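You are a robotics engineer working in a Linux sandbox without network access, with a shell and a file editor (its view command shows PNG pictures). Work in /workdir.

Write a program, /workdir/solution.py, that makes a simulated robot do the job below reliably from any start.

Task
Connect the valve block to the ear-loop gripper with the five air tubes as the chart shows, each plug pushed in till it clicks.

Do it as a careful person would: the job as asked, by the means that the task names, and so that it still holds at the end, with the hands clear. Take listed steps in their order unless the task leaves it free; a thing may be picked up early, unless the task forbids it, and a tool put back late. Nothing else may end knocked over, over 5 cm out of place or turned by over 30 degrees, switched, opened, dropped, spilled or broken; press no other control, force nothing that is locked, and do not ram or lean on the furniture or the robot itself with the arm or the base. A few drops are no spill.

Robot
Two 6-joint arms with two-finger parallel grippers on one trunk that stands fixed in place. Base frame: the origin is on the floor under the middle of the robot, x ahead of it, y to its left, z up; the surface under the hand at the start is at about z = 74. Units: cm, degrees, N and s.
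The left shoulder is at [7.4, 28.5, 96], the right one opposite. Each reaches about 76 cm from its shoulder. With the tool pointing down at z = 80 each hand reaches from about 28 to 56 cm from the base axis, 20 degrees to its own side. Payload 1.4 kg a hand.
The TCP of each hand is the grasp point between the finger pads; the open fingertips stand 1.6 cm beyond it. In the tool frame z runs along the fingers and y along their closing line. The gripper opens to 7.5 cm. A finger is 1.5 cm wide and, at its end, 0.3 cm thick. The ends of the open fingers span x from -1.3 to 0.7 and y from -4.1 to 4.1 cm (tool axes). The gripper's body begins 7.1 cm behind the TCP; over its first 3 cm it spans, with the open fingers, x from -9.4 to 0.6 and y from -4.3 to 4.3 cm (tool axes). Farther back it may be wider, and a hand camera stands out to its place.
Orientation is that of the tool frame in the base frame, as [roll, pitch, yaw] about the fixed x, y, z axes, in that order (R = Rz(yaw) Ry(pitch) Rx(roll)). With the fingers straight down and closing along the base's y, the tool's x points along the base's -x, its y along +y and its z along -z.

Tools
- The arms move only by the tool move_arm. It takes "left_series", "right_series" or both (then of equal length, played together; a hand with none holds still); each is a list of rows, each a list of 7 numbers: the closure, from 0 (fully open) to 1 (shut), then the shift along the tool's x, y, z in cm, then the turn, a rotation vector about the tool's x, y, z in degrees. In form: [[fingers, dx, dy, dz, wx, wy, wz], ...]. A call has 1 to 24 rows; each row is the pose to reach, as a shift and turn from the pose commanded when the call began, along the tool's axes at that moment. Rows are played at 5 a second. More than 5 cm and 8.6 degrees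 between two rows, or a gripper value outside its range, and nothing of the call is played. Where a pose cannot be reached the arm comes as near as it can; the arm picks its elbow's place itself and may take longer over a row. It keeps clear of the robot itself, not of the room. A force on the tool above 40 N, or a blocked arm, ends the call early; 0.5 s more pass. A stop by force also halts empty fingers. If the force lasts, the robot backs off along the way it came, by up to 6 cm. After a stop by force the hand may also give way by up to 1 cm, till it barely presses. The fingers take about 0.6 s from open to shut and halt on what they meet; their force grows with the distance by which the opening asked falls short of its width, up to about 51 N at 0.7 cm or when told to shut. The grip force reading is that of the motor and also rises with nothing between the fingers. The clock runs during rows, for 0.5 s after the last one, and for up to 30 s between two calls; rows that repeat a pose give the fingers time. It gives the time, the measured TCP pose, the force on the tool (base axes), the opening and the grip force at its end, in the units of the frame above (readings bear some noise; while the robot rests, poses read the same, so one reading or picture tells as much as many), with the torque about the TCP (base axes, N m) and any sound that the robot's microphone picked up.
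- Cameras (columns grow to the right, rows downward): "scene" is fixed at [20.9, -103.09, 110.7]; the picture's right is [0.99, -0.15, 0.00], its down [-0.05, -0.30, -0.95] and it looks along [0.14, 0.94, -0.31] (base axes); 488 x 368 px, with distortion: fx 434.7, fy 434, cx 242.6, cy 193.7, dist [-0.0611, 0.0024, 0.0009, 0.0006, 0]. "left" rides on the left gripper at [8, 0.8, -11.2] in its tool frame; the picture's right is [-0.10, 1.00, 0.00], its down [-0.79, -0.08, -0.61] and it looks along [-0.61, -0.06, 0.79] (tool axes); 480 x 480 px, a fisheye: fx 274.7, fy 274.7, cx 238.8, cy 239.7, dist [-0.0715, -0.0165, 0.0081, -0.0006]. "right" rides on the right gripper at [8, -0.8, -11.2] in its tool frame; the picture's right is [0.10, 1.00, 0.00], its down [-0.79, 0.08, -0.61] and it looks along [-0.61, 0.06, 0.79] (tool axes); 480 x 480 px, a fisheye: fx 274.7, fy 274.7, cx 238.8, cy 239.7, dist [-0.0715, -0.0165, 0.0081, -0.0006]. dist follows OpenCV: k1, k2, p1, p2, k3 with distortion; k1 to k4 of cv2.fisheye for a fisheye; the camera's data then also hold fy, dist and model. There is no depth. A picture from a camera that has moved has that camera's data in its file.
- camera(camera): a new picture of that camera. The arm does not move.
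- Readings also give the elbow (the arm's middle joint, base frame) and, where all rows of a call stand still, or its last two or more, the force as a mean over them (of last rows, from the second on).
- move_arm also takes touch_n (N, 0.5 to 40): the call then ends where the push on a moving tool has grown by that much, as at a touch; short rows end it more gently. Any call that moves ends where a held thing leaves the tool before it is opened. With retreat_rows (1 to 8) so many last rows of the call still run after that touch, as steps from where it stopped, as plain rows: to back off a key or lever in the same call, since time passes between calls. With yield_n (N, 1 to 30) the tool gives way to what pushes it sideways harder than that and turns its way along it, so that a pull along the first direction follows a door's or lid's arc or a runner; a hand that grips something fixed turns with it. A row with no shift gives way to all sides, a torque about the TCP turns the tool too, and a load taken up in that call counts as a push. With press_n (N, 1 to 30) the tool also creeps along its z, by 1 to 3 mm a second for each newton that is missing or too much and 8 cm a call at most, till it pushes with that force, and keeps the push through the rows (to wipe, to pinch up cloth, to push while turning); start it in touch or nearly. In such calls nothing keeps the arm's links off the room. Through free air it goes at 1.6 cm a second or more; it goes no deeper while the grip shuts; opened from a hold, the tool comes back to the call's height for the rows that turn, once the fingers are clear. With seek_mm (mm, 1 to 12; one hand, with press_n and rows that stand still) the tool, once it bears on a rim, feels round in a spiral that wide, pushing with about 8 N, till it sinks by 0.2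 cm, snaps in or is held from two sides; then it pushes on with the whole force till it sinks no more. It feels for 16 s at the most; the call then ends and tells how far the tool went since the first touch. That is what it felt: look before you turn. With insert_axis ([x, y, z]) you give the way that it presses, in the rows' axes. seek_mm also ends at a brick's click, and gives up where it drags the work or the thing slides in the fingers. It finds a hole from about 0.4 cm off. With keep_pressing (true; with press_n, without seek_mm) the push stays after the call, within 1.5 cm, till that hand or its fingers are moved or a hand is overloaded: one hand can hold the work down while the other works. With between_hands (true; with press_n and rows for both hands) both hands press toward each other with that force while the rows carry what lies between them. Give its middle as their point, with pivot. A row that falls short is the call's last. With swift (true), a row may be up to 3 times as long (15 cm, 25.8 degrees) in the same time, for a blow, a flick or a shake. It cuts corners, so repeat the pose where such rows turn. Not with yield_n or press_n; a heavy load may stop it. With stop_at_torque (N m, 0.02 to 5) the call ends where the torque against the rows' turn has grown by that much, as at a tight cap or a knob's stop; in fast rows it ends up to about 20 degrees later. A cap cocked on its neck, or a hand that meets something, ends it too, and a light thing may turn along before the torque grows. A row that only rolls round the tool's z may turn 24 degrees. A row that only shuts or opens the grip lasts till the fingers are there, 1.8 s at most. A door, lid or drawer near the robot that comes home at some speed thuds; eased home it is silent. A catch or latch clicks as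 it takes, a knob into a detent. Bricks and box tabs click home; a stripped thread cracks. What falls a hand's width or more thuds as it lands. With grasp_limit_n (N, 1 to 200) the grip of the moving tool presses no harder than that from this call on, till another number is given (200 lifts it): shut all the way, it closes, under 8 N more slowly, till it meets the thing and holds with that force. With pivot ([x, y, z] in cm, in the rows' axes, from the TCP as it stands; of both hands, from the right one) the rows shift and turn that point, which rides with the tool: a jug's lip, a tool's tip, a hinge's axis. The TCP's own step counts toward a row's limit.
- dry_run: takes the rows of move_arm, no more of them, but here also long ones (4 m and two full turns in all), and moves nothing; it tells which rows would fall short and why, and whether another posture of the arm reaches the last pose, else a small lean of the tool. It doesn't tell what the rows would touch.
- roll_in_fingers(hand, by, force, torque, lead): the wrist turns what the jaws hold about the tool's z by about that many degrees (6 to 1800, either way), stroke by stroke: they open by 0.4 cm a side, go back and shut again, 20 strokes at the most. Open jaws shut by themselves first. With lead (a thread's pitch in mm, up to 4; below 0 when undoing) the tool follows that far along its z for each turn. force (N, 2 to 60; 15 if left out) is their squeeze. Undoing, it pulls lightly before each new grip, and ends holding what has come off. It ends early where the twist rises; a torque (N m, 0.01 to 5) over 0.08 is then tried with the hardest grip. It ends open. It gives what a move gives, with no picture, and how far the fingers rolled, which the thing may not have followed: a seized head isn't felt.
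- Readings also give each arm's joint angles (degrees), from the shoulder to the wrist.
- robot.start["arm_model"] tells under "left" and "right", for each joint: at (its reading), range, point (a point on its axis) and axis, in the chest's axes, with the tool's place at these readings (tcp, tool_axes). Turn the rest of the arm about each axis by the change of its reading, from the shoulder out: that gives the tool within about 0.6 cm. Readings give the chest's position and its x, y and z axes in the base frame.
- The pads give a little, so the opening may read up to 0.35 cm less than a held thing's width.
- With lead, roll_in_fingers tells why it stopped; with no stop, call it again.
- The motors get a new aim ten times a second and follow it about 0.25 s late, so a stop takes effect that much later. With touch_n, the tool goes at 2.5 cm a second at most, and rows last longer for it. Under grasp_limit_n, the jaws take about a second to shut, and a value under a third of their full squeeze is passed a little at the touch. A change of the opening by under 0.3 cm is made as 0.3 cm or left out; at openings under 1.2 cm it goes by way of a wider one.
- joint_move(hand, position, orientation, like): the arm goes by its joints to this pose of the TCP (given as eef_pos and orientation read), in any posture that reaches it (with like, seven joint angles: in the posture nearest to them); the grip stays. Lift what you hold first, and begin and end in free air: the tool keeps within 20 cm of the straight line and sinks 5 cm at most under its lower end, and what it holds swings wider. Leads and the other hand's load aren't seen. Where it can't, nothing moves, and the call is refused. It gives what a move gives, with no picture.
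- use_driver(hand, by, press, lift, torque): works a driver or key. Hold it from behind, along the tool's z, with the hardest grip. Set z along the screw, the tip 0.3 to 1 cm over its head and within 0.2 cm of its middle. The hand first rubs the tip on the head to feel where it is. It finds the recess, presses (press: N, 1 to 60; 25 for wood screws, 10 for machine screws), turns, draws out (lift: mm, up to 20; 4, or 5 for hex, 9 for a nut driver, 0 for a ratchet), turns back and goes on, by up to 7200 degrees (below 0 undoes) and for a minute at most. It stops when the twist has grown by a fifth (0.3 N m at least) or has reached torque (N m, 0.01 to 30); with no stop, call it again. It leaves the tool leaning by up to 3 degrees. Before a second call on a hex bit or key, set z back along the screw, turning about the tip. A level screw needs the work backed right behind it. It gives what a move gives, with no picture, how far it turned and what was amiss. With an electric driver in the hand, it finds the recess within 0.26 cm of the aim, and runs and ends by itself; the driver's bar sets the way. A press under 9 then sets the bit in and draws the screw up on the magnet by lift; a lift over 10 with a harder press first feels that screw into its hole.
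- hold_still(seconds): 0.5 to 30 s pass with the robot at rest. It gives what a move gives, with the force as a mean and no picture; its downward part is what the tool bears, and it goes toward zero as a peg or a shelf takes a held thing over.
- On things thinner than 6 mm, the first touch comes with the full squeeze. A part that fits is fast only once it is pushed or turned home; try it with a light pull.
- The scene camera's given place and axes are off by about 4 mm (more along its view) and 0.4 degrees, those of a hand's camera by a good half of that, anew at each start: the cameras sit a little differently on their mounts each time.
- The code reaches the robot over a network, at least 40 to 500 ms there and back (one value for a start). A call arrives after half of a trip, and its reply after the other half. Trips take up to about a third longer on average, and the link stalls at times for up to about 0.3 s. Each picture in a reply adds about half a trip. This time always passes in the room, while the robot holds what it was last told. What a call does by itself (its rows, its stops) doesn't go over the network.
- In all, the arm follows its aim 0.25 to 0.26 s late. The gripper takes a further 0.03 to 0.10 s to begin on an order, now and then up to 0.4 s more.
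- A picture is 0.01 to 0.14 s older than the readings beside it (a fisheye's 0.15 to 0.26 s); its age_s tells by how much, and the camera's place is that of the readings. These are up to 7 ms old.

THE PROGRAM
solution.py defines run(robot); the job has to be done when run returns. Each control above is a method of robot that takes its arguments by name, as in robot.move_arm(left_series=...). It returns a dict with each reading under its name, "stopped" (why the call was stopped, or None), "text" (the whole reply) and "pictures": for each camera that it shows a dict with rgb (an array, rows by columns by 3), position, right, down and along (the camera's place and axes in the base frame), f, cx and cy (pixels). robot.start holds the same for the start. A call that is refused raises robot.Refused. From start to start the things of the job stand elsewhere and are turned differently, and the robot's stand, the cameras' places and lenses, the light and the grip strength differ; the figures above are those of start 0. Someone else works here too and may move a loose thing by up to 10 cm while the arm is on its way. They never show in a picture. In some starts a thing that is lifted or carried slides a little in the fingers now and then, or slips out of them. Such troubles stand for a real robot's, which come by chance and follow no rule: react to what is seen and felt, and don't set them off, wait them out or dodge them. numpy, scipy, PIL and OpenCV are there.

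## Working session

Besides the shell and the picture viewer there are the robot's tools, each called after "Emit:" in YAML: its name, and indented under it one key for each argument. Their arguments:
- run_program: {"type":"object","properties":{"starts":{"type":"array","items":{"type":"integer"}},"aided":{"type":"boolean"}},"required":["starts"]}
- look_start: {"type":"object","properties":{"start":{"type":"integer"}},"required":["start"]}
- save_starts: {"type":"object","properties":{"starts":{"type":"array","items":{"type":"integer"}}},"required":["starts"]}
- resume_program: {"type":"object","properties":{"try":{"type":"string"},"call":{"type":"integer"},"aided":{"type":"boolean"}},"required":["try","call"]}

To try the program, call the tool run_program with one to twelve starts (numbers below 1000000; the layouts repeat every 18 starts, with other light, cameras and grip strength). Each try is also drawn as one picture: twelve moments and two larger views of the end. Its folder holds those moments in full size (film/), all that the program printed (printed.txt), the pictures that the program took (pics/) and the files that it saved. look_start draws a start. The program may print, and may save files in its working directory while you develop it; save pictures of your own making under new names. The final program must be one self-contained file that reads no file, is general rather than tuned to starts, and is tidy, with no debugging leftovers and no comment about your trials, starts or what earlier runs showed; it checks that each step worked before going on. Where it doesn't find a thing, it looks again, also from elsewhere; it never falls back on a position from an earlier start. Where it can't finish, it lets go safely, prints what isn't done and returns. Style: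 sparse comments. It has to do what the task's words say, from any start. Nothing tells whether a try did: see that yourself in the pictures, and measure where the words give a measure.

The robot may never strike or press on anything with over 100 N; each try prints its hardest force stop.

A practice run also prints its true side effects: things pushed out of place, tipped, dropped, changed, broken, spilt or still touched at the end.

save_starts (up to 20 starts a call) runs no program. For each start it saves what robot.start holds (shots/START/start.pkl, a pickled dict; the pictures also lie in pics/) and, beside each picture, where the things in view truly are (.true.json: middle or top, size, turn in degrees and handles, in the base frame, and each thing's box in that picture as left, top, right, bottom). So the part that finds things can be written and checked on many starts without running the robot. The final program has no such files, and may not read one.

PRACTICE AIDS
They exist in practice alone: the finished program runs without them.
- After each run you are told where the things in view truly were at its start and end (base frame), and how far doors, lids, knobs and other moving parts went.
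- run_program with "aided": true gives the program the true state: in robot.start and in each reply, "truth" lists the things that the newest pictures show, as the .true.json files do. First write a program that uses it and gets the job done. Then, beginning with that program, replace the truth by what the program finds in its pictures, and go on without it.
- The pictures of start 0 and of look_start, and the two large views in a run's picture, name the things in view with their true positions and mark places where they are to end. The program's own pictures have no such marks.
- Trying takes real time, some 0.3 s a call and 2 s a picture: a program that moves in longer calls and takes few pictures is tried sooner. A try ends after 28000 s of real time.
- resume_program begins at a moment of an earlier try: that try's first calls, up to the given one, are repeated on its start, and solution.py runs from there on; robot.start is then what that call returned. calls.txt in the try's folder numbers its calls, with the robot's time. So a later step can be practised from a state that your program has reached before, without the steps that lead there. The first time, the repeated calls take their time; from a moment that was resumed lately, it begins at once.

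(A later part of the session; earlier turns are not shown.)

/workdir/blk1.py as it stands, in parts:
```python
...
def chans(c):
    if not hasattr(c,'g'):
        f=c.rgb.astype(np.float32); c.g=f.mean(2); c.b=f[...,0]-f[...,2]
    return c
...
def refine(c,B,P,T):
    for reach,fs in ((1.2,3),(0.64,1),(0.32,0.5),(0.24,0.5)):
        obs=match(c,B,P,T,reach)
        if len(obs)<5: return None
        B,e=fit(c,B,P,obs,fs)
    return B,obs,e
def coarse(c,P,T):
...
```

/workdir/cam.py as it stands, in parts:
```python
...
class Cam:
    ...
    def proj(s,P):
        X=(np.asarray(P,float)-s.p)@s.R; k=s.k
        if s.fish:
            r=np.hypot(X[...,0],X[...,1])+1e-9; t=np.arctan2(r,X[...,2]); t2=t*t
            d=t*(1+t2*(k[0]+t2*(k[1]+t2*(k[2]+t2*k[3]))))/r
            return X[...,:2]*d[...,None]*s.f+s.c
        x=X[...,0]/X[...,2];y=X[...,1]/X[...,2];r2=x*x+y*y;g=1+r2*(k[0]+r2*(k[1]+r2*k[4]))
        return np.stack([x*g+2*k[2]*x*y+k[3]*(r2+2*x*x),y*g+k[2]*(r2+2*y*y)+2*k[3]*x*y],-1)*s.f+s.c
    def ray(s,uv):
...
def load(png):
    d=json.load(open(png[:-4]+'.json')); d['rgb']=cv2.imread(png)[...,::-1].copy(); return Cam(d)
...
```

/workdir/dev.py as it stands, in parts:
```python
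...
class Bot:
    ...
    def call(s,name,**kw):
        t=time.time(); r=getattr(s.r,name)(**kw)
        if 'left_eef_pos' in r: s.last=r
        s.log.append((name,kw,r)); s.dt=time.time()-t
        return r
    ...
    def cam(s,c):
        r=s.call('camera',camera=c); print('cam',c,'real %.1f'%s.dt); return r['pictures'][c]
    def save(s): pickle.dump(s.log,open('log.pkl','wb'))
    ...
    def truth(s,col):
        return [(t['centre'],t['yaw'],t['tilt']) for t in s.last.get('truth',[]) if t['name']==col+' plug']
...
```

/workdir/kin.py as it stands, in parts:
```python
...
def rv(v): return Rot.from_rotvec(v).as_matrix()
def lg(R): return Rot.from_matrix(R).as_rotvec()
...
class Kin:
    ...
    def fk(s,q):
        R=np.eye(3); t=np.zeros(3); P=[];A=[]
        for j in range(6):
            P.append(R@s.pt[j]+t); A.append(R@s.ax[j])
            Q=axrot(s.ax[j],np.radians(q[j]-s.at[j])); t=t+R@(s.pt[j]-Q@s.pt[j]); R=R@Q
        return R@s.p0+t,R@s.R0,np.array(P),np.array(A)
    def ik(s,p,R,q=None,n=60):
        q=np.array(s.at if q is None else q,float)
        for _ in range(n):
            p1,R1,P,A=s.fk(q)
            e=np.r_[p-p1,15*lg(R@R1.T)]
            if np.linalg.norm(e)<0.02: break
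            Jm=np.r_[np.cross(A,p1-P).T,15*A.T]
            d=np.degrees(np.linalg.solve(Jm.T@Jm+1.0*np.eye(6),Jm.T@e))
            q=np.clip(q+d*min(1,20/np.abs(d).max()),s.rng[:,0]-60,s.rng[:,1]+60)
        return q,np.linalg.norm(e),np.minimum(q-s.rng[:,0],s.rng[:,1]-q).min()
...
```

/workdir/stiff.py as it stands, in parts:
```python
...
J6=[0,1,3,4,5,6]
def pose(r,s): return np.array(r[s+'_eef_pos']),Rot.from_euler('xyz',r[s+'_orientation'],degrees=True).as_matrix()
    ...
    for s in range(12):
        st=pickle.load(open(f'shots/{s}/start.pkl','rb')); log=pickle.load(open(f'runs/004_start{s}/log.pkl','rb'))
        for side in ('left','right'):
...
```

```bash
cd /workdir; cat > stiff2.py <<'E'
from stiff import *
st=pickle.load(open('shots/0/start.pkl','rb')); k=Kin(st,'left')
log=pickle.load(open('runs/005_start0/log.pkl','rb'))
mv=[(kw,r) for n,kw,r in log if n=='move_arm']
p,R=pose(mv[-1][1],'left'); row=np.array(mv[-1][0]['left_series'][-1]); Rc=R@rv(np.radians(row[4:])).T; pc=p-Rc@row[1:4]
print('cmd',pc,Rot.from_matrix(Rc).as_euler('xyz',degrees=True))
for kw,r in mv[-4:-1]:
    q=np.array(r['left_joint angles'])[J6]; qc,_,_=k.ik(pc,Rc,q); p1,R1,P,A=k.fk(q); Jm=np.r_[np.cross(A,p1-P).T/100,A.T]
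    print(r['left_eef_pos'],r['left_orientation'],r['left_contact_force'],r['left_moment'],'dq',qc-q); print('  tau',Jm.T@np.r_[r['left_contact_force'],r['left_moment']],'Jz',Jm[2])
E
python3 stiff2.py
```

```text
cmd [43.93  6.81 73.42] [-176.8   52.4 -173.6]
[47.54, 3.66, 81.17] [-175.7, 53.2, -176.5] [-1.0, 1.5, 0.1] [0.0, -0.02, -0.03] dq [  0.61   8.55  10.62 -16.25   3.04   3.72]
  tau [-0.33  0.19  0.58  0.29  0.15 -0.08] Jz [-0.   -0.47 -0.32 -0.14  0.04  0.  ]
[47.89, 3.74, 79.89] [-161.9, 61.5, -161.5] [7.0, -5.0, 7.0] [0.89, 0.44, 0.12] dq [-0.3   4.55  2.75  5.82 -1.46  2.22]
  tau [ 0.14 -3.75 -4.35 -1.58  0.18 -0.45] Jz [-0.   -0.47 -0.3  -0.17  0.04  0.01]
[47.38, 4.04, 79.33] [-160.3, 60.4, -159.3] [0.6, -0.9, 7.9] [0.19, -0.02, -0.08] dq [-0.3   4.55  1.64  6.13 -1.26  0.42]
  tau [ 0.3  -3.72 -2.63 -1.36  0.24 -0.11] Jz [-0.   -0.46 -0.3  -0.17  0.04  0.01]
```

```bash
cd /workdir; cat > arm.py <<'E'
from dev import *
J6=[0,1,3,4,5,6]
KP=np.array([80,80,80,10,10,10.])
class Arm:
    def __init__(s,b,side,start):
        s.b=b; s.side=side; s.k=Kin(start,side); s.cp,s.cR=b.pose(side); s.grip=0.
        s.up=np.array([.3,.9,.7,.5,.3,.4]); s.dn=-s.up.copy()
    def pose(s): return s.b.pose(s.side)
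    def q(s,p=None,R=None):
        if p is None: p,R=s.pose()
        q=np.array(s.b.last[s.side+'_joint angles'])[J6]
        for _ in range(3): q=s.k.ik(p,R,q,tol=1e-3)[0]
        return q
    def send(s,poses,**kw):
        rows=[[s.grip,*(s.cR.T@(p-s.cp)),*np.degrees(lg(s.cR.T@R))] for p,R in poses]
        r=s.b.call('move_arm',**{s.side+'_series':[[float(v) for v in x] for x in rows]},**kw); s.cp,s.cR=poses[-1]; return r
    def line(s,p,R,step=3.,turn=7.,hold=1):
        w=lg(s.cR.T@R); n=int(max(1,np.ceil(np.linalg.norm(p-s.cp)/step),np.ceil(np.degrees(np.linalg.norm(w))/turn)))
        return [(s.cp+(p-s.cp)*min(1,k/n),s.cR@rv(w*min(1,k/n))) for k in range(1,n+1+hold)]
    def fine(s,p,R,**kw):
        q0=s.q(); q=s.q(p,R); d=q-q0
        off=np.where(d>0.03,s.up,np.where(d<-0.03,s.dn,(s.up+s.dn)/2))
        r=s.send(s.line(*s.k.fk(q+off)[:2],**kw)); q1=s.q(); lag=q+off-q1
        s.up=np.where(q1-q0>0.1,lag,s.up); s.dn=np.where(q1-q0<-0.1,lag,s.dn)
        p1,R1=s.pose(); print('fine err',p1-p,np.degrees(lg(R1@R.T)),'d',d,'lag',lag,r['stopped']); return r
    def loaded(s,q,F,tip):
        p,R,P,A=s.k.fk(q); return q+np.degrees(np.cross(A,p+R@tip-P)@F/100/KP)
E
sed -i 's/def ik(s,p,R,q=None,n=60)/def ik(s,p,R,q=None,n=60,tol=0.02)/; s/np.linalg.norm(e)<0.02/np.linalg.norm(e)<tol/' kin.py
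cat > solution.py <<'E'
import sys; sys.path.insert(0,'/workdir')
from arm import *
from blk1 import *
MOD=pickle.load(open('/workdir/blk2.pkl','rb'))
def align(a,b):
    v=np.cross(a,b); return rv(v/(np.linalg.norm(v)+1e-12)*np.arctan2(np.linalg.norm(v),a@b))
def run(robot):
    b=Bot(robot); S='left'; A=Arm(b,S,pickle.load(open('/workdir/shots/0/start.pkl','rb'))); A.grip=1.
    A.cp,A.cR=A.k.fk(A.q()+[-0.2,1.22,-1.25,0.55,-0.31,0.15])[:2]
    P,T=MOD['valve'][:2]
    B=np.eye(4); B[:3,3]=[48.5,-5.1,78.3]
    try:
        C=None
        for h in (1.5,0.5,0.3,None):
            c=chans(Cam(b.cam(S))); p,R=b.pose(S)
            if C is None:
                C=R.T@(c.p+c.ray([240.8,214.5])*14.6-p); a=np.array([np.sin(np.radians(55)),0,np.cos(np.radians(55))]); print('C',C)
            B,obs,e=refine(c,B,P,T); E=align(B[:3,2],U)
            port=B[:3,:3]@[0,8.4,0]+B[:3,3]; tip=C+2.1*a
            off=E@(port-p-R@tip); print('B',B[:3,3],np.degrees(lg(B[:3,:3])),len(obs),np.median(e),'off',off,'axis',E@R@a,b.truth('blue')[0])
            if h is None: break
            Q=align(E@R@a,-U)
            A.fine(p+off+U*h+E@R@tip-Q@E@R@tip,Q@R)
        p0,R0=p+off,R
        A.fine(p0-0.5*U,R0)
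        b.cam(S); print(b.truth('blue')[0],A.pose()[0]-p0)
        for F in (3,6,9,12,15,18,21,24,27,10,3,0):
            q=A.q(p0-0.8*U,R0); qc=A.loaded(q,-F*U,C)
            r=A.send(A.line(*A.k.fk(qc)[:2],step=1.5,turn=4,hold=2)); p,R=A.pose()
            print(F,'pos',p-p0,'rot',np.degrees(lg(R@R0.T)),'dq',qc-A.q(),r['left_mean force'],r['left_moment'],r['stopped'],r['left_grip_width'],[l for l in r['text'].split('\n') if not l.startswith(('left','right','chest','t:'))])
            if F in (12,27,0): b.cam(S); print(b.truth('blue')[0])
            if r['stopped']: break
        A.grip=0.66; A.send([(A.cp,A.cR)]*4); b.cam(S); print(b.truth('blue'))
        p,R=b.pose(S); A.fine(p+[-5,0,3],R); b.cam(S); print(b.truth('blue'))
    finally: b.save()
E
```

```text
(no output)
```

Emit:
resume_program:
  try: "003_start0"
  call: 20
  aided: true

```text
start 0: the program ran to its end; ended at 53 s after 28 calls; force stops 0; side effects: none; picture: runs/006_start0/film.png
truly, at the start (base frame, cm): blue air tube middle [29.8, -10.8, 74.3]; blue plug middle [31.1, 17.9, 74.7], turned -3.0 degrees; blue plug middle [28.6, -39.6, 74.7], turned -4.0 degrees; red air tube middle [37.6, -7.2, 74.3]; red plug middle [40.7, 21.5, 74.7], turned -6.0 degrees; red plug middle [34.6, -35.8, 74.7], turned -6.0 degrees; yellow air tube middle [26.9, -24.8, 74.3]; yellow plug middle [24.7, 4.0, 74.7], turned 5.0 degrees; yellow plug middle [29.2, -53.5, 74.7], turned 4.0 degrees; green air tube middle [40.7, -19.3, 74.3]; green plug middle [42.1, 9.4, 74.7], turned -7.0 degrees; green plug middle [41.0, -48.1, 74.7], turned 1.0 degrees; black air tube middle [39.1, -25.6, 74.3]; black plug middle [39.7, 3.2, 74.7], turned -4.0 degrees; black plug middle [39.3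, -54.4, 74.7], turned 0.0 degrees
truly, at the end (base frame, cm): blue air tube middle [43.7, -14.6, 79.3]; blue plug middle [49.5, 3.9, 78.7], turned 30.0 degrees; blue plug middle [29.1, -37.4, 74.8], turned 151.0 degrees; red air tube middle [37.6, -7.2, 74.3]; red plug middle [40.7, 21.5, 74.7], turned -6.0 degrees; red plug middle [34.6, -35.8, 74.7], turned -6.0 degrees; yellow air tube middle [26.9, -24.8, 74.3]; yellow plug middle [24.7, 4.0, 74.7], turned 5.0 degrees; yellow plug middle [29.2, -53.5, 74.7], turned 4.0 degrees; green air tube middle [40.7, -19.3, 74.3]; green plug middle [42.1, 9.4, 74.7], turned -7.0 degrees; green plug middle [41.0, -48.1, 74.7], turned 1.0 degrees; black air tube middle [39.1, -25.6, 74.3]; black plug middle [39.7, 3.2, 74.7], turned -4.0 degrees; black plug middle [39.3, -54.4, 74.7], turned 0.0 degrees; tube chart middle [74.5, -16.9, 87.3], turned -89.0 degrees
-2.27] 16 0.11299575976625742 off [ 0.16 -0.08 -0.22] axis [ 0.  0. -1.] ([49.3, 4.0, 80.1], 30.0, 2)
fine err [0.09 0.13 0.32] [0.3  0.02 0.  ] d [-0.06  1.4  -0.3  -1.12 -0.04 -0.05] lag [-0.15  1.22 -0.92 -0.48 -0.33 -0.1 ] None
cam left real 1.1
([49.4, 3.9, 79.7], 30.0, 2) [ 0.09  0.13 -0.18]
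3 pos [ 0.03  0.13 -0.64] rot [ 0.3   0.02 -0.3 ] dq [ 0.16  1.37  0.56  2.36 -0.65  0.52] [-1.0, 0.11, 6.17] [0.05, 0.1, -0.01] None 1.46 []
6 pos [-0.05  0.1  -0.71] rot [ 0.35  0.12 -0.32] dq [ 0.07  2.34  1.23  4.78 -1.52  0.42] [0.13, -0.01, 7.15] [0.04, 0.05, -0.03] None 1.46 []
9 pos [-0.11  0.09 -0.85] rot [ 0.34  0.42 -0.32] dq [ 0.07  3.22  2.01  7.03 -2.21  0.23] [0.54, -0.19, 7.88] [0.06, -0.06, 0.01] None 1.46 []
12 pos [-0.27  0.11 -1.08] rot [ 0.33  0.62 -0.22] dq [-0.03  4.09  2.47  9.64 -3.08 -0.06] [1.22, -1.14, 10.8] [0.09, -0.02, 0.01] None 1.46 []
cam left real 1.1
([49.4, 3.9, 79.2], 30.0, 2)
15 pos [-0.36  0.05 -1.31] rot [ 0.37  1.02 -0.24] dq [-0.1   4.8   3.39 11.78 -3.79 -0.31] [1.3, 0.05, 12.53] [-0.02, -0.07, -0.04] None 1.46 []
18 pos [-0.46  0.16 -1.83] rot [ 0.55  1.23 -0.4 ] dq [-0.04  5.2   3.74 15.06 -4.46 -0.15] [3.41, -1.27, 13.19] [0.08, -0.07, 0.02] None 1.46 ['heard: snap']
21 pos [-0.6   0.25 -2.03] rot [ 0.71  1.73 -0.27] dq [-0.03  6.11  4.49 16.99 -5.25 -0.44] [2.48, -0.77, 16.86] [0.04, -0.16, -0.01] None 1.46 []
24 pos [-0.62  0.26 -2.11] rot [ 0.83  1.94 -0.31] dq [-0.01  7.04  5.32 19.24 -6.01 -0.44] [2.58, -1.19, 18.89] [0.01, -0.23, 0.06] None 1.46 []
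27 pos [-0.73  0.33 -2.39] rot [ 1.07  2.35 -0.4 ] dq [ 0.01  7.77  6.02 21.56 -6.71 -0.44] [2.94, -1.88, 21.13] [0.0, -0.22, 0.04] None 1.46 []
cam left real 1.2
([49.4, 3.9, 78.7], 30.0, 2)
10 pos [-0.21  0.12 -1.43] rot [-0.28  0.58 -0.12] dq [ 0.16  2.88  1.74  9.04 -2.16 -0.34] [1.49, -0.83, 6.35] [-0.06, -0.14, 0.05] None 1.46 []
3 pos [-0.03  0.08 -1.17] rot [-0.42  0.07  0.04] dq [ 0.18  0.63  0.22  3.48 -0.48 -0.23] [0.57, -0.03, 0.54] [-0.04, -0.05, 0.02] None 1.46 []
0 pos [ 0.02  0.06 -1.08] rot [-0.34 -0.22 -0.08] dq [ 0.14 -0.34 -0.55  1.32  0.25  0.07] [1.82, -1.45, -1.12] [0.0, 0.04, 0.03] None 1.46 []
cam left real 1.2
([49.4, 3.9, 78.7], 30.0, 2)
cam left real 1.1
[([49.5, 3.9, 78.7], 30.0, 1), ([29.1, -37.4, 74.8], 151.0, 90)]
fine err [ 0.47 -0.36  0.33] [-0.74 -0.46 -0.25] d [  4.95 -10.63   8.76   3.97   3.55   4.04] lag [ 0.24 -1.1   0.74  1.06  0.54  0.62] None
cam left real 0.9
[([49.5, 3.9, 78.7], 30.0, 1), ([29.1, -37.4, 74.8], 151.0, 90)]
```

```bash
cd /workdir; head -14 runs/006_start0/printed.txt
```

```text
cam left real 1.2
C [0.17 0.05 1.16]
B [48.72 -4.91 78.3 ] [-2.46  1.47 -2.04] 16 0.07248201132846555 off [-0.56 -0.33 -2.95] axis [ 0.03  0.05 -1.  ] ([50.0, 4.1, 82.8], 30.0, 5)
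fine err [-0.15  0.15 -0.14] [ 0.34  0.13 -0.19] d [-0.32  1.05  1.38 -1.76 -2.26  2.28] lag [-0.3   0.99  0.23 -0.28 -0.29  0.7 ] None
cam left real 1.1
B [48.59 -4.87 78.24] [-2.52  1.6  -2.07] 16 0.0920014327952775 off [ 0.   -0.19 -1.42] axis [-0.    0.01 -1.  ] ([49.5, 4.2, 81.2], 30.0, 2)
fine err [-0.14 -0.06 -0.22] [-0.14 -0.03  0.08] d [ 0.08  1.47  0.24 -1.81 -0.15  0.32] lag [ 0.12  0.76 -0.08  0.22 -0.41  0.42] None
cam left real 1.2
B [48.47 -5.06 78.33] [-2.5   1.6  -2.29] 16 0.10384052477514635 off [ 0.02 -0.17 -0.18] axis [ 0. -0. -1.] ([49.4, 4.1, 80.0], 30.0, 2)
fine err [-0.16  0.09 -0.09] [ 0.19 -0.02  0.08] d [ 0.21  0.05 -0.56  0.68  0.23  0.08] lag [ 0.    0.84 -1.11  0.71  0.05  0.4 ] None
cam left real 1.3
B [48.48 -5.04 78.31] [-2.52  1.65 -2.27] 16 0.11299575976625742 off [ 0.16 -0.08 -0.22] axis [ 0.  0. -1.] ([49.3, 4.0, 80.1], 30.0, 2)
fine err [0.09 0.13 0.32] [0.3  0.02 0.  ] d [-0.06  1.4  -0.3  -1.12 -0.04 -0.05] lag [-0.15  1.22 -0.92 -0.48 -0.33 -0.1 ] None
cam left real 1.1
```

```bash
cd /workdir; cat > cal1.py <<'E'
from blk1 import *
from stiff import pose,J6
M=pickle.load(open('blk2.pkl','rb'))
DATA={}
for s in range(12):
    st=pickle.load(open(f'shots/{s}/start.pkl','rb')); log=pickle.load(open(f'runs/004_start{s}/log.pkl','rb'))
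    V=[]; known={}
    recs=[(kw['camera'],r) for n,kw,r in log if n=='camera']
    order=recs[2:]+recs[:2]+[('left',st),('right',st)]
    tag=['b1','b1','b2','b2','b3','b3','b4','b4','pick','pick','surv','surv','start','start']
    for (side,r),tg in zip(order,tag):
        c=chans(Cam(r['pictures'][side])); k=Kin(st,side); p,R=pose(r,side); q=k.ik(p,R,np.array(r[side+'_joint angles'])[J6],tol=1e-3)[0]
        own='valve' if side=='left' else 'gripper'
        for kind in ('valve','gripper'):
            P,T=M[kind][:2]
            if tg=='b1' and kind==own: known[kind]=coarse(c,P,T)[1]
            if kind not in known: continue
            best=None
            for dx in ([0,0,0],[1.5,0,0],[-1.5,0,0],[0,1.5,0],[0,-1.5,0],[1.5,1.5,0],[-1.5,-1.5,0],[1.5,-1.5,0],[-1.5,1.5,0]):
                o=refine(c,mv(known[kind],np.r_[dx,0,0,0]),P,T)
                if o is not None and (o[2]<0.3).sum()>=7: best=o; break
            if best is not None:
                ok=best[2]<0.4
                V.append((side,tg,kind,q,Cam({a:b for a,b in c.d.items() if a!='rgb'}),p,R,np.array([P[o[0]][1] for o in best[1]])[ok],np.array([o[1] for o in best[1]])[ok],best[0]))
    DATA[s]=(V,known); print(s,[(v[0][0]+v[1]+v[2][0],len(v[7])) for v in V])
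pickle.dump(DATA,open('cal1.pkl','wb'))
E
time python3 cal1.py | tr -d "'(),"
cat > cal2.py <<'E'
from blk1 import *
import copy
DATA=pickle.load(open('cal1.pkl','rb'))
for s,(V,known) in DATA.items():
    st=pickle.load(open(f'shots/{s}/start.pkl','rb')); K={a:Kin(st,a) for a in ('left','right')}
    keys=sorted({(v[0],v[1]) for v in V})
    def f(x):
        out=[]
        for side,tg,kind,q,c,p,R,X,u,B in V:
            i=0 if side=='left' else 1; o=x[7+12*i:19+12*i]; j=keys.index((side,tg)); d=x[31+6*j:37+6*j]
            p0,R0=K[side].fk(q)[:2]; p1,R1=K[side].fk(q+o[:6]+d)[:2]; D=R1@R0.T
            c2=copy.copy(c); c2.p=p1+D@(c.p-p0)+R1@o[6:9]; c2.R=D@c.R@rv(np.radians(o[9:]))
            b=x[0:3] if kind=='valve' else x[3:6]
            out.append((c2.proj(X@rv([0,0,b[2]]).T+[b[0],b[1],x[6]])-u).ravel()/0.15)
        pr=np.r_[[2]*6,[.15]*3,[.2]*3]
        return np.concatenate(out+[x[7:19]/pr,x[19:31]/pr,x[31:]/0.3])
    x0=np.zeros(31+6*len(keys)); x0[:2]=known['valve'][:2,3]; x0[3:5]=known['gripper'][:2,3]; x0[6]=77.8
    r=least_squares(f,x0); x=r.x
    print(s,'blocks',x[:2],np.degrees(x[2]).round(1),x[3:5],np.degrees(x[5]).round(1),x[6].round(2),'L',x[7:13].round(1),'R',x[19:25].round(1),'rms',np.sqrt((r.fun**2).mean()).round(2))
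    if s<4:
        for j,kk in enumerate(keys): print('     ',kk,x[31+6*j:37+6*j])
E
time python3 cal2.py
```

```text
Traceback (most recent call last):
  File "/workdir/cal1.py", line 12, in <module>
    c=chans(Cam(r['pictures'][side])); k=Kin(st,side); p,R=pose(r,side); q=k.ik(p,R,np.array(r[side+'_joint angles'])[J6],tol=1e-3)[0]
                                                           ~~~~^^^^^^^^
  File "/workdir/stiff.py", line 5, in pose
    def pose(r,s): return np.array(r[s+'_eef_pos']),Rot.from_euler('xyz',r[s+'_orientation'],degrees=True).as_matrix()
                                   ~^^^^^^^^^^^^^^
KeyError: 'left_eef_pos'

real	0m0.449s
user	0m0.481s
sys	0m0.079s
Traceback (most recent call last):
  File "/workdir/cal2.py", line 3, in <module>
    DATA=pickle.load(open('cal1.pkl','rb'))
                     ~~~~^^^^^^^^^^^^^^^^^
FileNotFoundError: [Errno 2] No such file or directory: 'cal1.pkl'

real	0m0.294s
user	0m0.467s
sys	0m0.032s
```

```bash
cd /workdir; python3 - <<'E'
s=open('cal1.py').read()
s=s.replace("k=Kin(st,side); p,R=pose(r,side); q=k.ik(p,R,np.array(r[side+'_joint angles'])[J6],tol=1e-3)[0]","k=Kin(st,side); p0,R0=pose(st,side); c0=Cam(st['pictures'][side]); R=c.R@c0.R.T@R0; p=c.p-R@R0.T@(c0.p-p0); q=k.ik(p,R,None,n=200,tol=1e-3)[0]")
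open('cal1.py','w').write(s)
E
time python3 cal1.py | tr -d "'(),"; time python3 cal2.py
```

```text
0 [lb1v 18 rb1v 18 rb1g 18 lb2v 18 rb2v 16 rb2g 18 lb3v 16 rb3v 12 rb3g 15 lb4v 18 rb4g 18 lpickv 10 rpickg 16 lsurvv 18 rsurvv 17 rsurvg 14 lstartv 11 lstartg 9 rstartg 15]
1 [lb1v 18 rb1v 10 rb1g 18 lb2v 18 rb2g 18 lb3v 12 rb3g 9 lb4v 11 rb4g 15 lsurvv 18 rsurvg 18 lstartv 15 rstartg 18]
2 [lb1v 18 rb1v 18 rb1g 18 lb2v 18 lb2g 17 rb2v 13 rb2g 18 lb3v 18 lb3g 8 rb3v 10 rb3g 18 lb4v 18 lb4g 12 rb4g 18 lpickv 16 rpickg 18 lsurvv 13 lsurvg 17 rsurvv 18 rsurvg 15 lstartv 16 rstartg 14]
3 [lb1v 18 rb1v 17 rb1g 18 lb2v 18 lb2g 16 rb2v 12 rb2g 18 lb3v 18 lb3g 8 rb3v 10 rb3g 18 lb4v 18 lb4g 12 rb4g 18 lpickv 16 rpickg 18 lsurvv 13 lsurvg 16 rsurvv 18 rsurvg 16 lstartv 14 lstartg 7 rstartv 15 rstartg 17]
4 [lb1v 18 rb1v 18 rb1g 18 lb2v 18 lb2g 7 rb2v 12 rb2g 18 lb3v 18 rb3v 7 rb3g 17 lb4v 18 rb4g 18 lpickv 15 rpickg 15 lsurvv 18 lsurvg 15 rsurvv 18 rsurvg 15 lstartv 16 lstartg 14 rstartv 16 rstartg 15]
5 [lb1v 18 rb1g 17 lb2v 18 rb2g 18 lb3v 18 rb3g 18 lb4v 12 rb4g 15 lpickv 14 rpickg 11 lsurvv 15 lsurvg 10 rsurvg 18 lstartv 14 rstartv 16 rstartg 14]
6 [lb1v 18 rb1v 18 rb1g 17 lb2v 18 lb2g 8 rb2v 8 rb2g 18 lb3v 18 rb3g 18 lb4v 18 rb4g 18 lpickv 18 rpickg 18 lsurvv 11 rsurvv 16 rsurvg 18 lstartv 18 rstartg 15]
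7 [lb1v 17 rb1v 18 rb1g 17 lb2v 18 lb2g 7 rb2v 12 rb2g 18 lb3v 18 rb3v 8 rb3g 18 lb4v 18 rb4g 18 lpickv 13 rpickg 14 lsurvv 18 lsurvg 9 rsurvv 17 rsurvg 15 lstartv 18 lstartg 13 rstartv 18 rstartg 14]
8 [lb1v 18 rb1g 18 lb2v 18 lb2g 18 rb2g 18 lb3v 18 lb3g 12 rb3g 18 lb4v 18 lb4g 8 rb4g 18 lpickv 18 rpickg 14 lsurvv 10 lsurvg 9 rsurvg 9 lstartv 15 rstartg 17]
9 [lb1v 18 rb1g 18 lb2v 18 rb2g 18 lb3v 13 rb3g 7 lb4v 11 rb4g 12 lsurvv 17 lsurvg 12 rsurvg 15 lstartv 16 lstartg 9 rstartg 16]
10 [lb1v 18 rb1v 18 rb1g 18 lb2v 18 lb2g 14 rb2g 18 lb3v 18 rb3g 18 lb4v 17 rb4g 18 lpickv 14 rpickg 14 lsurvv 16 lsurvg 16 rsurvg 18 lstartv 18 lstartg 13 rstartv 10 rstartg 11]
11 [lb1v 18 rb1v 16 rb1g 18 lb2v 17 rb2g 18 lb3v 14 rb3g 11 lb4v 8 rb4g 11 lpickv 8 lsurvv 18 rsurvg 15 lstartv 15 rstartv 17 rstartg 18]
0 blocks [48.6 -3.5] 0.7 [ 49.01 -30.43] 0.8 80.19 L [ 0.9 -4.5  1.   3.8  3.9  0.6] R [ 0.9 -3.4  0.3  2.1  0.3  1.6] rms 2.7
      ('left', 'b1') [ 0.14  0.98 -0.28 -0.44  0.36  0.32]
      ('left', 'b2') [ 0.45  0.88 -0.24 -0.13  0.58  0.63]
      ('left', 'b3') [ 0.44  0.07 -0.08  0.35  0.55  0.14]
      ('left', 'b4') [ 0.22  0.67  0.13 -0.06  0.77 -0.28]
      ('left', 'pick') [-0.3   0.47  0.2  -0.17 -0.72  0.82]
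      ('left', 'start') [-0.93 -3.87  0.98  1.53 -1.54 -2.46]
      ('left', 'surv') [ 0.01  0.7  -0.69 -0.99  0.08  0.85]
      ('right', 'b1') [ 0.19  0.38 -0.02 -0.3   0.14  0.24]
      ('right', 'b2') [ 0.34  0.24  0.11 -0.15  0.07  0.14]
      ('right', 'b3') [ 0.05 -0.29  0.05  0.29  0.17 -0.16]
      ('right', 'b4') [ 0.1  -0.68  0.19  0.54 -0.15  0.11]
      ('right', 'pick') [-0.44 -0.11  0.01  0.1   0.21 -0.12]
      ('right', 'start') [ 0.01 -0.03 -0.22 -0.15 -0.12  0.13]
      ('right', 'surv') [-0.23  0.41 -0.12 -0.27 -0.32 -0.3 ]
1 blocks [44.49  3.72] 1.0 [ 44.96 -27.4 ] 0.8 78.55 L [-1.9 -3.9  4.5 -1.9  1.3  1.7] R [-1.8 -1.1  0.2 -0.  -2.9  3.4] rms 0.76
      ('left', 'b1') [ 0.03 -0.13  0.22  0.29 -0.06  0.17]
      ('left', 'b2') [ 0.32  0.08  0.1  -0.07 -0.11  0.2 ]
      ('left', 'b3') [ 0.16  0.12 -0.3  -0.04 -0.6  -0.1 ]
      ('left', 'b4') [ 0.18  0.17  0.34 -0.65 -0.29  0.12]
      ('left', 'start') [-0.08 -0.07  0.09  0.4   0.35  0.01]
      ('left', 'surv') [-0.65 -0.26 -0.34  0.03  0.74 -0.36]
      ('right', 'b1') [ 0.03  0.02 -0.02  0.22  0.44 -0.05]
      ('right', 'b2') [ 0.29 -0.02  0.12  0.15 -0.19  0.15]
      ('right', 'b3') [-0.17  0.06  0.32 -0.17 -0.49 -0.03]
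      ('right', 'b4') [-0.1   0.09  0.04 -0.09 -1.    0.39]
      ('right', 'start') [-0.11 -0.17 -0.15  0.06  0.91 -0.2 ]
      ('right', 'surv') [ 0.01 -0.01 -0.3  -0.16  0.27 -0.18]
2 blocks [54.69  5.48] 0.1 [ 54.76 -21.54] 0.1 78.32 L [-0.2  0.   0.1 -0.6  0.4 -0.2] R [ 0.  -0.7  0.2 -0.3  0.1  0. ] rms 0.6
      ('left', 'b1') [-0.01 -0.09  0.13  0.31  0.15  0.22]
      ('left', 'b2') [ 0.23 -0.04 -0.04  0.16  0.09 -0.03]
      ('left', 'b3') [ 0.16 -0.06  0.12 -0.24 -0.15 -0.44]
      ('left', 'b4') [-0.09  0.02 -0.03 -0.1  -0.09 -0.69]
      ('left', 'pick') [-0.23  0.27 -0.14 -0.38  0.03  0.47]
      ('left', 'start') [-0.1  -0.14  0.05  0.31  0.2   0.2 ]
      ('left', 'surv') [ 0.04  0.04 -0.08 -0.07 -0.21  0.27]
      ('right', 'b1') [ 0.04  0.03 -0.02  0.05  0.13  0.15]
      ('right', 'b2') [ 0.22 -0.02  0.04  0.03  0.01  0.02]
      ('right', 'b3') [-0.14 -0.    0.13 -0.04 -0.07 -0.36]
      ('right', 'b4') [ 0.09 -0.05  0.12 -0.07 -0.12  0.02]
      ('right', 'pick') [-0.23  0.14 -0.05 -0.15  0.02  0.02]
      ('right', 'start') [ 0.02 -0.01 -0.07  0.03  0.33  0.01]
      ('right', 'surv') [ 0.   -0.11 -0.14  0.14 -0.3   0.14]
3 blocks [55.96  3.21] -2.1 [ 55.01 -23.73] -2.1 78.78 L [-0.5  3.4 -5.9  1.2 -1.2 -1.4] R [-2.5 -1.8  0.5  0.   0.4  0.4] rms 2.38
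      ('left', 'b1') [ 0.06  0.22 -0.02  0.    0.19  0.48]
      ('left', 'b2') [ 1.28  0.63 -0.74  0.16  1.09  1.62]
      ('left', 'b3') [ 0.93  0.24 -0.   -0.17  0.08  1.25]
      ('left', 'b4') [ 0.56  0.14 -0.29 -0.29  0.2   0.63]
      ('left', 'pick') [ 0.22 -0.53 -0.12  0.19  0.47  0.76]
      ('left', 'start') [-4.38 -2.46  1.4   1.38 -2.8  -6.87]
      ('left', 'surv') [ 1.32  1.83 -0.37 -1.24  0.75  2.11]
      ('right', 'b1') [ 0.01 -0.02 -0.05  0.06  0.15 -0.02]
      ('right', 'b2') [ 0.25 -0.06  0.15  0.03 -0.05  0.02]
      ('right', 'b3') [-0.06 -0.07  0.2   0.04 -0.18 -0.27]
      ('right', 'b4') [-0.05 -0.07  0.17  0.03 -0.56  0.06]
      ('right', 'pick') [-0.41 -0.14  0.03  0.03  0.2  -0.2 ]
      ('right', 'start') [ 0.32  0.27 -0.24 -0.05  0.66  0.45]
      ('right', 'surv') [-0.11  0.05 -0.24 -0.13 -0.22 -0.04]
4 blocks [49.98  0.21] -0.4 [ 49.82 -26.81] -0.3 78.52 L [ 0.8 -0.6  0.  -1.3  1.7  1.3] R [-0.3 -0.9  0.2 -0.7  0.4  1.6] rms 0.49
5 blocks [48.82 13.41] 2.0 [ 49.32 -15.02] 1.7 77.97 L [-0.9 -4.2  6.9 -4.9  0.5  0.8] R [ 1.5 -0.9  0.6 -1.2 -1.   5.4] rms 3.39
6 blocks [54.2   7.85] -1.7 [ 54.03 -17.83] -1.5 79.02 L [ 2.   3.4 -5.7  4.8  3.3  0.4] R [-0.7 -3.6  2.2  1.   0.8  1.5] rms 4.94
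7 blocks [51.62 -4.46] -5.8 [ 48.98 -31.25] -5.6 77.71 L [  2.    9.  -11.2  -0.9   0.2  -6.7] R [-5.5 -0.3  0.8  1.   1.1  3.5] rms 2.75
8 blocks [57.2   8.37] -1.5 [ 56.65 -17.71] -1.1 77.91 L [-0.6  6.1 -8.1  1.1  0.6 -2.3] R [-2.5  4.7 -5.6  2.2 -0.5 -4.9] rms 7.36
9 blocks [41.93  2.78] 4.4 [ 43.89 -22.4 ] 4.7 79.32 L [-2.3 -7.8  7.9  3.  -1.1  3.2] R [ 5.6 -1.7 -0.2  0.9  1.1  2.4] rms 3.68
10 blocks [50.48  5.75] 0.2 [ 50.56 -21.28] 0.2 78.25 L [-0.5  0.   0.  -1.8 -0.  -0.4] R [-0.1 -0.8  0.3 -2.6 -0.4  1.1] rms 0.53
11 blocks [44.64  6.16] 0.9 [ 45.08 -20.85] 0.9 78.26 L [-0.9  0.7 -0.9  1.2  0.2 -5.8] R [ 2.  -0.1 -0.6 -0.5  2.9 -0.8] rms 0.49
real	0m18.515s
user	0m18.512s
sys	0m0.181s

real	0m39.044s
user	0m46.886s
sys	0m0.056s
```

```bash
cd /workdir && ls && cat kin.py cam.py dev.py arm.py
```

```text
__pycache__
arm.py
blk0.pkl
blk0.py
blk1.pkl
blk1.py
blk2.pkl
blk2.py
cal1.pkl
cal1.py
cal2.py
cam.py
dev.py
geo1.py
geo2.py
kin.py
mont.py
pics
runs
shots
solution.py
start0
stiff.py
stiff2.py
v
import numpy as np
from scipy.spatial.transform import Rotation as Rot
def rv(v): return Rot.from_rotvec(v).as_matrix()
def lg(R): return Rot.from_matrix(R).as_rotvec()
def unit(v): v=np.asarray(v,float); return v/np.linalg.norm(v)
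def axrot(a,t):
    K=np.array([[0,-a[2],a[1]],[a[2],0,-a[0]],[-a[1],a[0],0]])
    return np.eye(3)+np.sin(t)*K+(1-np.cos(t))*K@K
class Kin:
    def __init__(s,start,side):
        m=start['arm_model'][side]; J=[0,1,3,4,5,6]
        C=np.array(start['chest axes']).T; c=np.array(start['chest position'])
        s.at=np.array(m['at'])[J]; s.rng=np.array(m['range'])[J]
        s.pt=np.array(m['point'])[J]@C.T+c; s.ax=np.array([unit(C@m['axis'][j]) for j in J])
        s.p0=C@m['tcp']+c; U,_,V=np.linalg.svd(C@np.array(m['tool_axes']).T); s.R0=U@V
    def fk(s,q):
        R=np.eye(3); t=np.zeros(3); P=[];A=[]
        for j in range(6):
            P.append(R@s.pt[j]+t); A.append(R@s.ax[j])
            Q=axrot(s.ax[j],np.radians(q[j]-s.at[j])); t=t+R@(s.pt[j]-Q@s.pt[j]); R=R@Q
        return R@s.p0+t,R@s.R0,np.array(P),np.array(A)
    def ik(s,p,R,q=None,n=60,tol=0.02):
        q=np.array(s.at if q is None else q,float)
        for _ in range(n):
            p1,R1,P,A=s.fk(q)
            e=np.r_[p-p1,15*lg(R@R1.T)]
            if np.linalg.norm(e)<tol: break
            Jm=np.r_[np.cross(A,p1-P).T,15*A.T]
            d=np.degrees(np.linalg.solve(Jm.T@Jm+1.0*np.eye(6),Jm.T@e))
            q=np.clip(q+d*min(1,20/np.abs(d).max()),s.rng[:,0]-60,s.rng[:,1]+60)
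        return q,np.linalg.norm(e),np.minimum(q-s.rng[:,0],s.rng[:,1]-q).min()
U=np.array([0,0,1.])
def frame(z,x): return np.c_[x,np.cross(z,x),z]
def pickR(hd,phi):
    h=np.array([np.cos(np.radians(hd)),np.sin(np.radians(hd)),0]); c,s=np.cos(np.radians(phi)),np.sin(np.radians(phi))
    return frame(c*h-s*U,s*h+c*U)
def insR(hd,phi):
    h=np.array([np.cos(np.radians(hd)),np.sin(np.radians(hd)),0]); c,s=np.cos(np.radians(phi)),np.sin(np.radians(phi))
    return frame(s*h-c*U,-c*h-s*U)
import numpy as np, cv2, json, pickle
from kin import *
class Cam:
    def __init__(s,p):
        s.d=p; s.rgb=p.get('rgb'); s.p=np.array(p['position'],float)
        M=np.c_[p['right'],p['down'],p['along']]; u,_,v=np.linalg.svd(M); s.R=u@v
        s.f=np.array([p['f'],p.get('fy',p['f'])]); s.c=np.array([p['cx'],p['cy']]); s.k=np.array(p['dist']); s.fish=p['model']=='fisheye'
    def moved(s,x):
        import copy; c=copy.copy(s); c.p=s.p+x[:3]; c.R=rv(x[3:6])@s.R; return c
    def proj(s,P):
        X=(np.asarray(P,float)-s.p)@s.R; k=s.k
        if s.fish:
            r=np.hypot(X[...,0],X[...,1])+1e-9; t=np.arctan2(r,X[...,2]); t2=t*t
            d=t*(1+t2*(k[0]+t2*(k[1]+t2*(k[2]+t2*k[3]))))/r
            return X[...,:2]*d[...,None]*s.f+s.c
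        x=X[...,0]/X[...,2];y=X[...,1]/X[...,2];r2=x*x+y*y;g=1+r2*(k[0]+r2*(k[1]+r2*k[4]))
        return np.stack([x*g+2*k[2]*x*y+k[3]*(r2+2*x*x),y*g+k[2]*(r2+2*y*y)+2*k[3]*x*y],-1)*s.f+s.c
    def ray(s,uv):
        m=(np.asarray(uv,float)-s.c)/s.f; k=s.k
        if s.fish:
            r=np.hypot(m[...,0],m[...,1])+1e-9; t=r.copy()
            for _ in range(12):
                t2=t*t; t=r/(1+t2*(k[0]+t2*(k[1]+t2*(k[2]+t2*k[3]))))
            X=np.concatenate([m*(np.sin(t)/r)[...,None],np.cos(t)[...,None]],-1)
        else:
            n=cv2.undistortPoints(m.reshape(-1,1,2),np.eye(3),k).reshape(m.shape)
            X=np.concatenate([n,np.ones(n.shape[:-1]+(1,))],-1); X/=np.linalg.norm(X,axis=-1,keepdims=True)
        return X@s.R.T
    def hit(s,uv,z):
        r=s.ray(uv); return s.p+r*((z-s.p[2])/r[...,2])[...,None]
    def sample(s,P,img=None,interp=cv2.INTER_LINEAR):
        uv=s.proj(P).astype(np.float32)
        return cv2.remap(s.rgb if img is None else img,uv[...,0],uv[...,1],interp)
    def ortho(s,x0,x1,y0,y1,z,res,img=None):
        X,Y=np.meshgrid(np.arange(x1,x0,-res),np.arange(y1,y0,-res),indexing='ij')
        return s.sample(np.stack([X,Y,X*0+z],-1),img,cv2.INTER_CUBIC)
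def load(png):
    d=json.load(open(png[:-4]+'.json')); d['rgb']=cv2.imread(png)[...,::-1].copy(); return Cam(d)
def save(f,rgb): cv2.imwrite(f,np.ascontiguousarray(rgb[...,::-1]))
import numpy as np, pickle, time
from kin import *
np.set_printoptions(precision=2,suppress=True,linewidth=200)
class Bot:
    def __init__(s,robot):
        s.r=robot; s.last=robot.start; s.grip={'left':0.,'right':0.}; s.log=[]; s.n=0
    def pose(s,side):
        return np.array(s.last[side+'_eef_pos']),Rot.from_euler('xyz',s.last[side+'_orientation'],degrees=True).as_matrix()
    def call(s,name,**kw):
        t=time.time(); r=getattr(s.r,name)(**kw)
        if 'left_eef_pos' in r: s.last=r
        s.log.append((name,kw,r)); s.dt=time.time()-t
        return r
    def rows(s,side,p,R,grip=None,step=3.0,turn=7.0,hold=0):
        p0,R0=s.pose(side); d=R0.T@(np.asarray(p)-p0); w=np.degrees(lg(R0.T@R))
        n=int(max(1,np.ceil(np.linalg.norm(d)/step),np.ceil(np.linalg.norm(w)/turn)))
        if grip is not None: s.grip[side]=grip
        return [[s.grip[side],*(d*min(k,n)/n),*(w*min(k,n)/n)] for k in range(1,n+1+hold)]
    def go(s,side,p,R,grip=None,step=3.0,turn=7.0,hold=0,**kw):
        rows=s.rows(side,p,R,grip,step,turn,hold)
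        r=s.call('move_arm',**{side+'_series':[[float(v) for v in x] for x in rows]},**kw)
        p1,R1=s.pose(side)
        print(side,'go',np.asarray(p),'err',p1-p,np.degrees(lg(R1@R.T)),'F',r[side+'_contact_force'],'w',r[side+'_grip_width'],'stop',r['stopped'],'t',r['t'],'real %.1f'%s.dt,list(r.get('pictures',{})))
        return r
    def cam(s,c):
        r=s.call('camera',camera=c); print('cam',c,'real %.1f'%s.dt); return r['pictures'][c]
    def save(s): pickle.dump(s.log,open('log.pkl','wb'))
    def far(s,side,p,R,**kw):
        for _ in range(5):
            p0,R0=s.pose(side); f=max(np.linalg.norm(p-p0)/70,np.degrees(np.linalg.norm(lg(R0.T@R)))/165)
            if f<1: return s.go(side,p,R,**kw)
            s.go(side,p0+(p-p0)/2,R0@rv(lg(R0.T@R)/2))
    def shut(s,side,g,n=5,**kw):
        s.grip[side]=g; r=s.call('move_arm',**{side+'_series':[[g,0,0,0,0,0,0]]*n},**kw)
        print(side,'grip',r[side+'_grip_width'],r[side+'_grasp_force'],r[side+'_eef_pos'],r[side+'_contact_force'],r['stopped']); return r
    def truth(s,col):
        return [(t['centre'],t['yaw'],t['tilt']) for t in s.last.get('truth',[]) if t['name']==col+' plug']
    def both(s,tl,tr,grip=None):
        a=s.rows('left',*tl,grip); b=s.rows('right',*tr,grip); n=max(len(a),len(b))
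        a+=a[-1:]*(n-len(a)); b+=b[-1:]*(n-len(b))
        return s.call('move_arm',left_series=[[float(v) for v in x] for x in a],right_series=[[float(v) for v in x] for x in b])
from dev import *
J6=[0,1,3,4,5,6]
KP=np.array([80,80,80,10,10,10.])
class Arm:
    def __init__(s,b,side,start):
        s.b=b; s.side=side; s.k=Kin(start,side); s.cp,s.cR=b.pose(side); s.grip=0.
        s.up=np.array([.3,.9,.7,.5,.3,.4]); s.dn=-s.up.copy()
    def pose(s): return s.b.pose(s.side)
    def q(s,p=None,R=None):
        if p is None: p,R=s.pose()
        q=np.array(s.b.last[s.side+'_joint angles'])[J6]
        for _ in range(3): q=s.k.ik(p,R,q,tol=1e-3)[0]
        return q
    def send(s,poses,**kw):
        rows=[[s.grip,*(s.cR.T@(p-s.cp)),*np.degrees(lg(s.cR.T@R))] for p,R in poses]
        r=s.b.call('move_arm',**{s.side+'_series':[[float(v) for v in x] for x in rows]},**kw); s.cp,s.cR=poses[-1]; return r
    def line(s,p,R,step=3.,turn=7.,hold=1):
        w=lg(s.cR.T@R); n=int(max(1,np.ceil(np.linalg.norm(p-s.cp)/step),np.ceil(np.degrees(np.linalg.norm(w))/turn)))
        return [(s.cp+(p-s.cp)*min(1,k/n),s.cR@rv(w*min(1,k/n))) for k in range(1,n+1+hold)]
    def fine(s,p,R,**kw):
        q0=s.q(); q=s.q(p,R); d=q-q0
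        off=np.where(d>0.03,s.up,np.where(d<-0.03,s.dn,(s.up+s.dn)/2))
        r=s.send(s.line(*s.k.fk(q+off)[:2],**kw)); q1=s.q(); lag=q+off-q1
        s.up=np.where(q1-q0>0.1,lag,s.up); s.dn=np.where(q1-q0<-0.1,lag,s.dn)
        p1,R1=s.pose(); print('fine err',p1-p,np.degrees(lg(R1@R.T)),'d',d,'lag',lag,r['stopped']); return r
    def loaded(s,q,F,tip):
        p,R,P,A=s.k.fk(q); return q+np.degrees(np.cross(A,p+R@tip-P)@F/100/KP)
```

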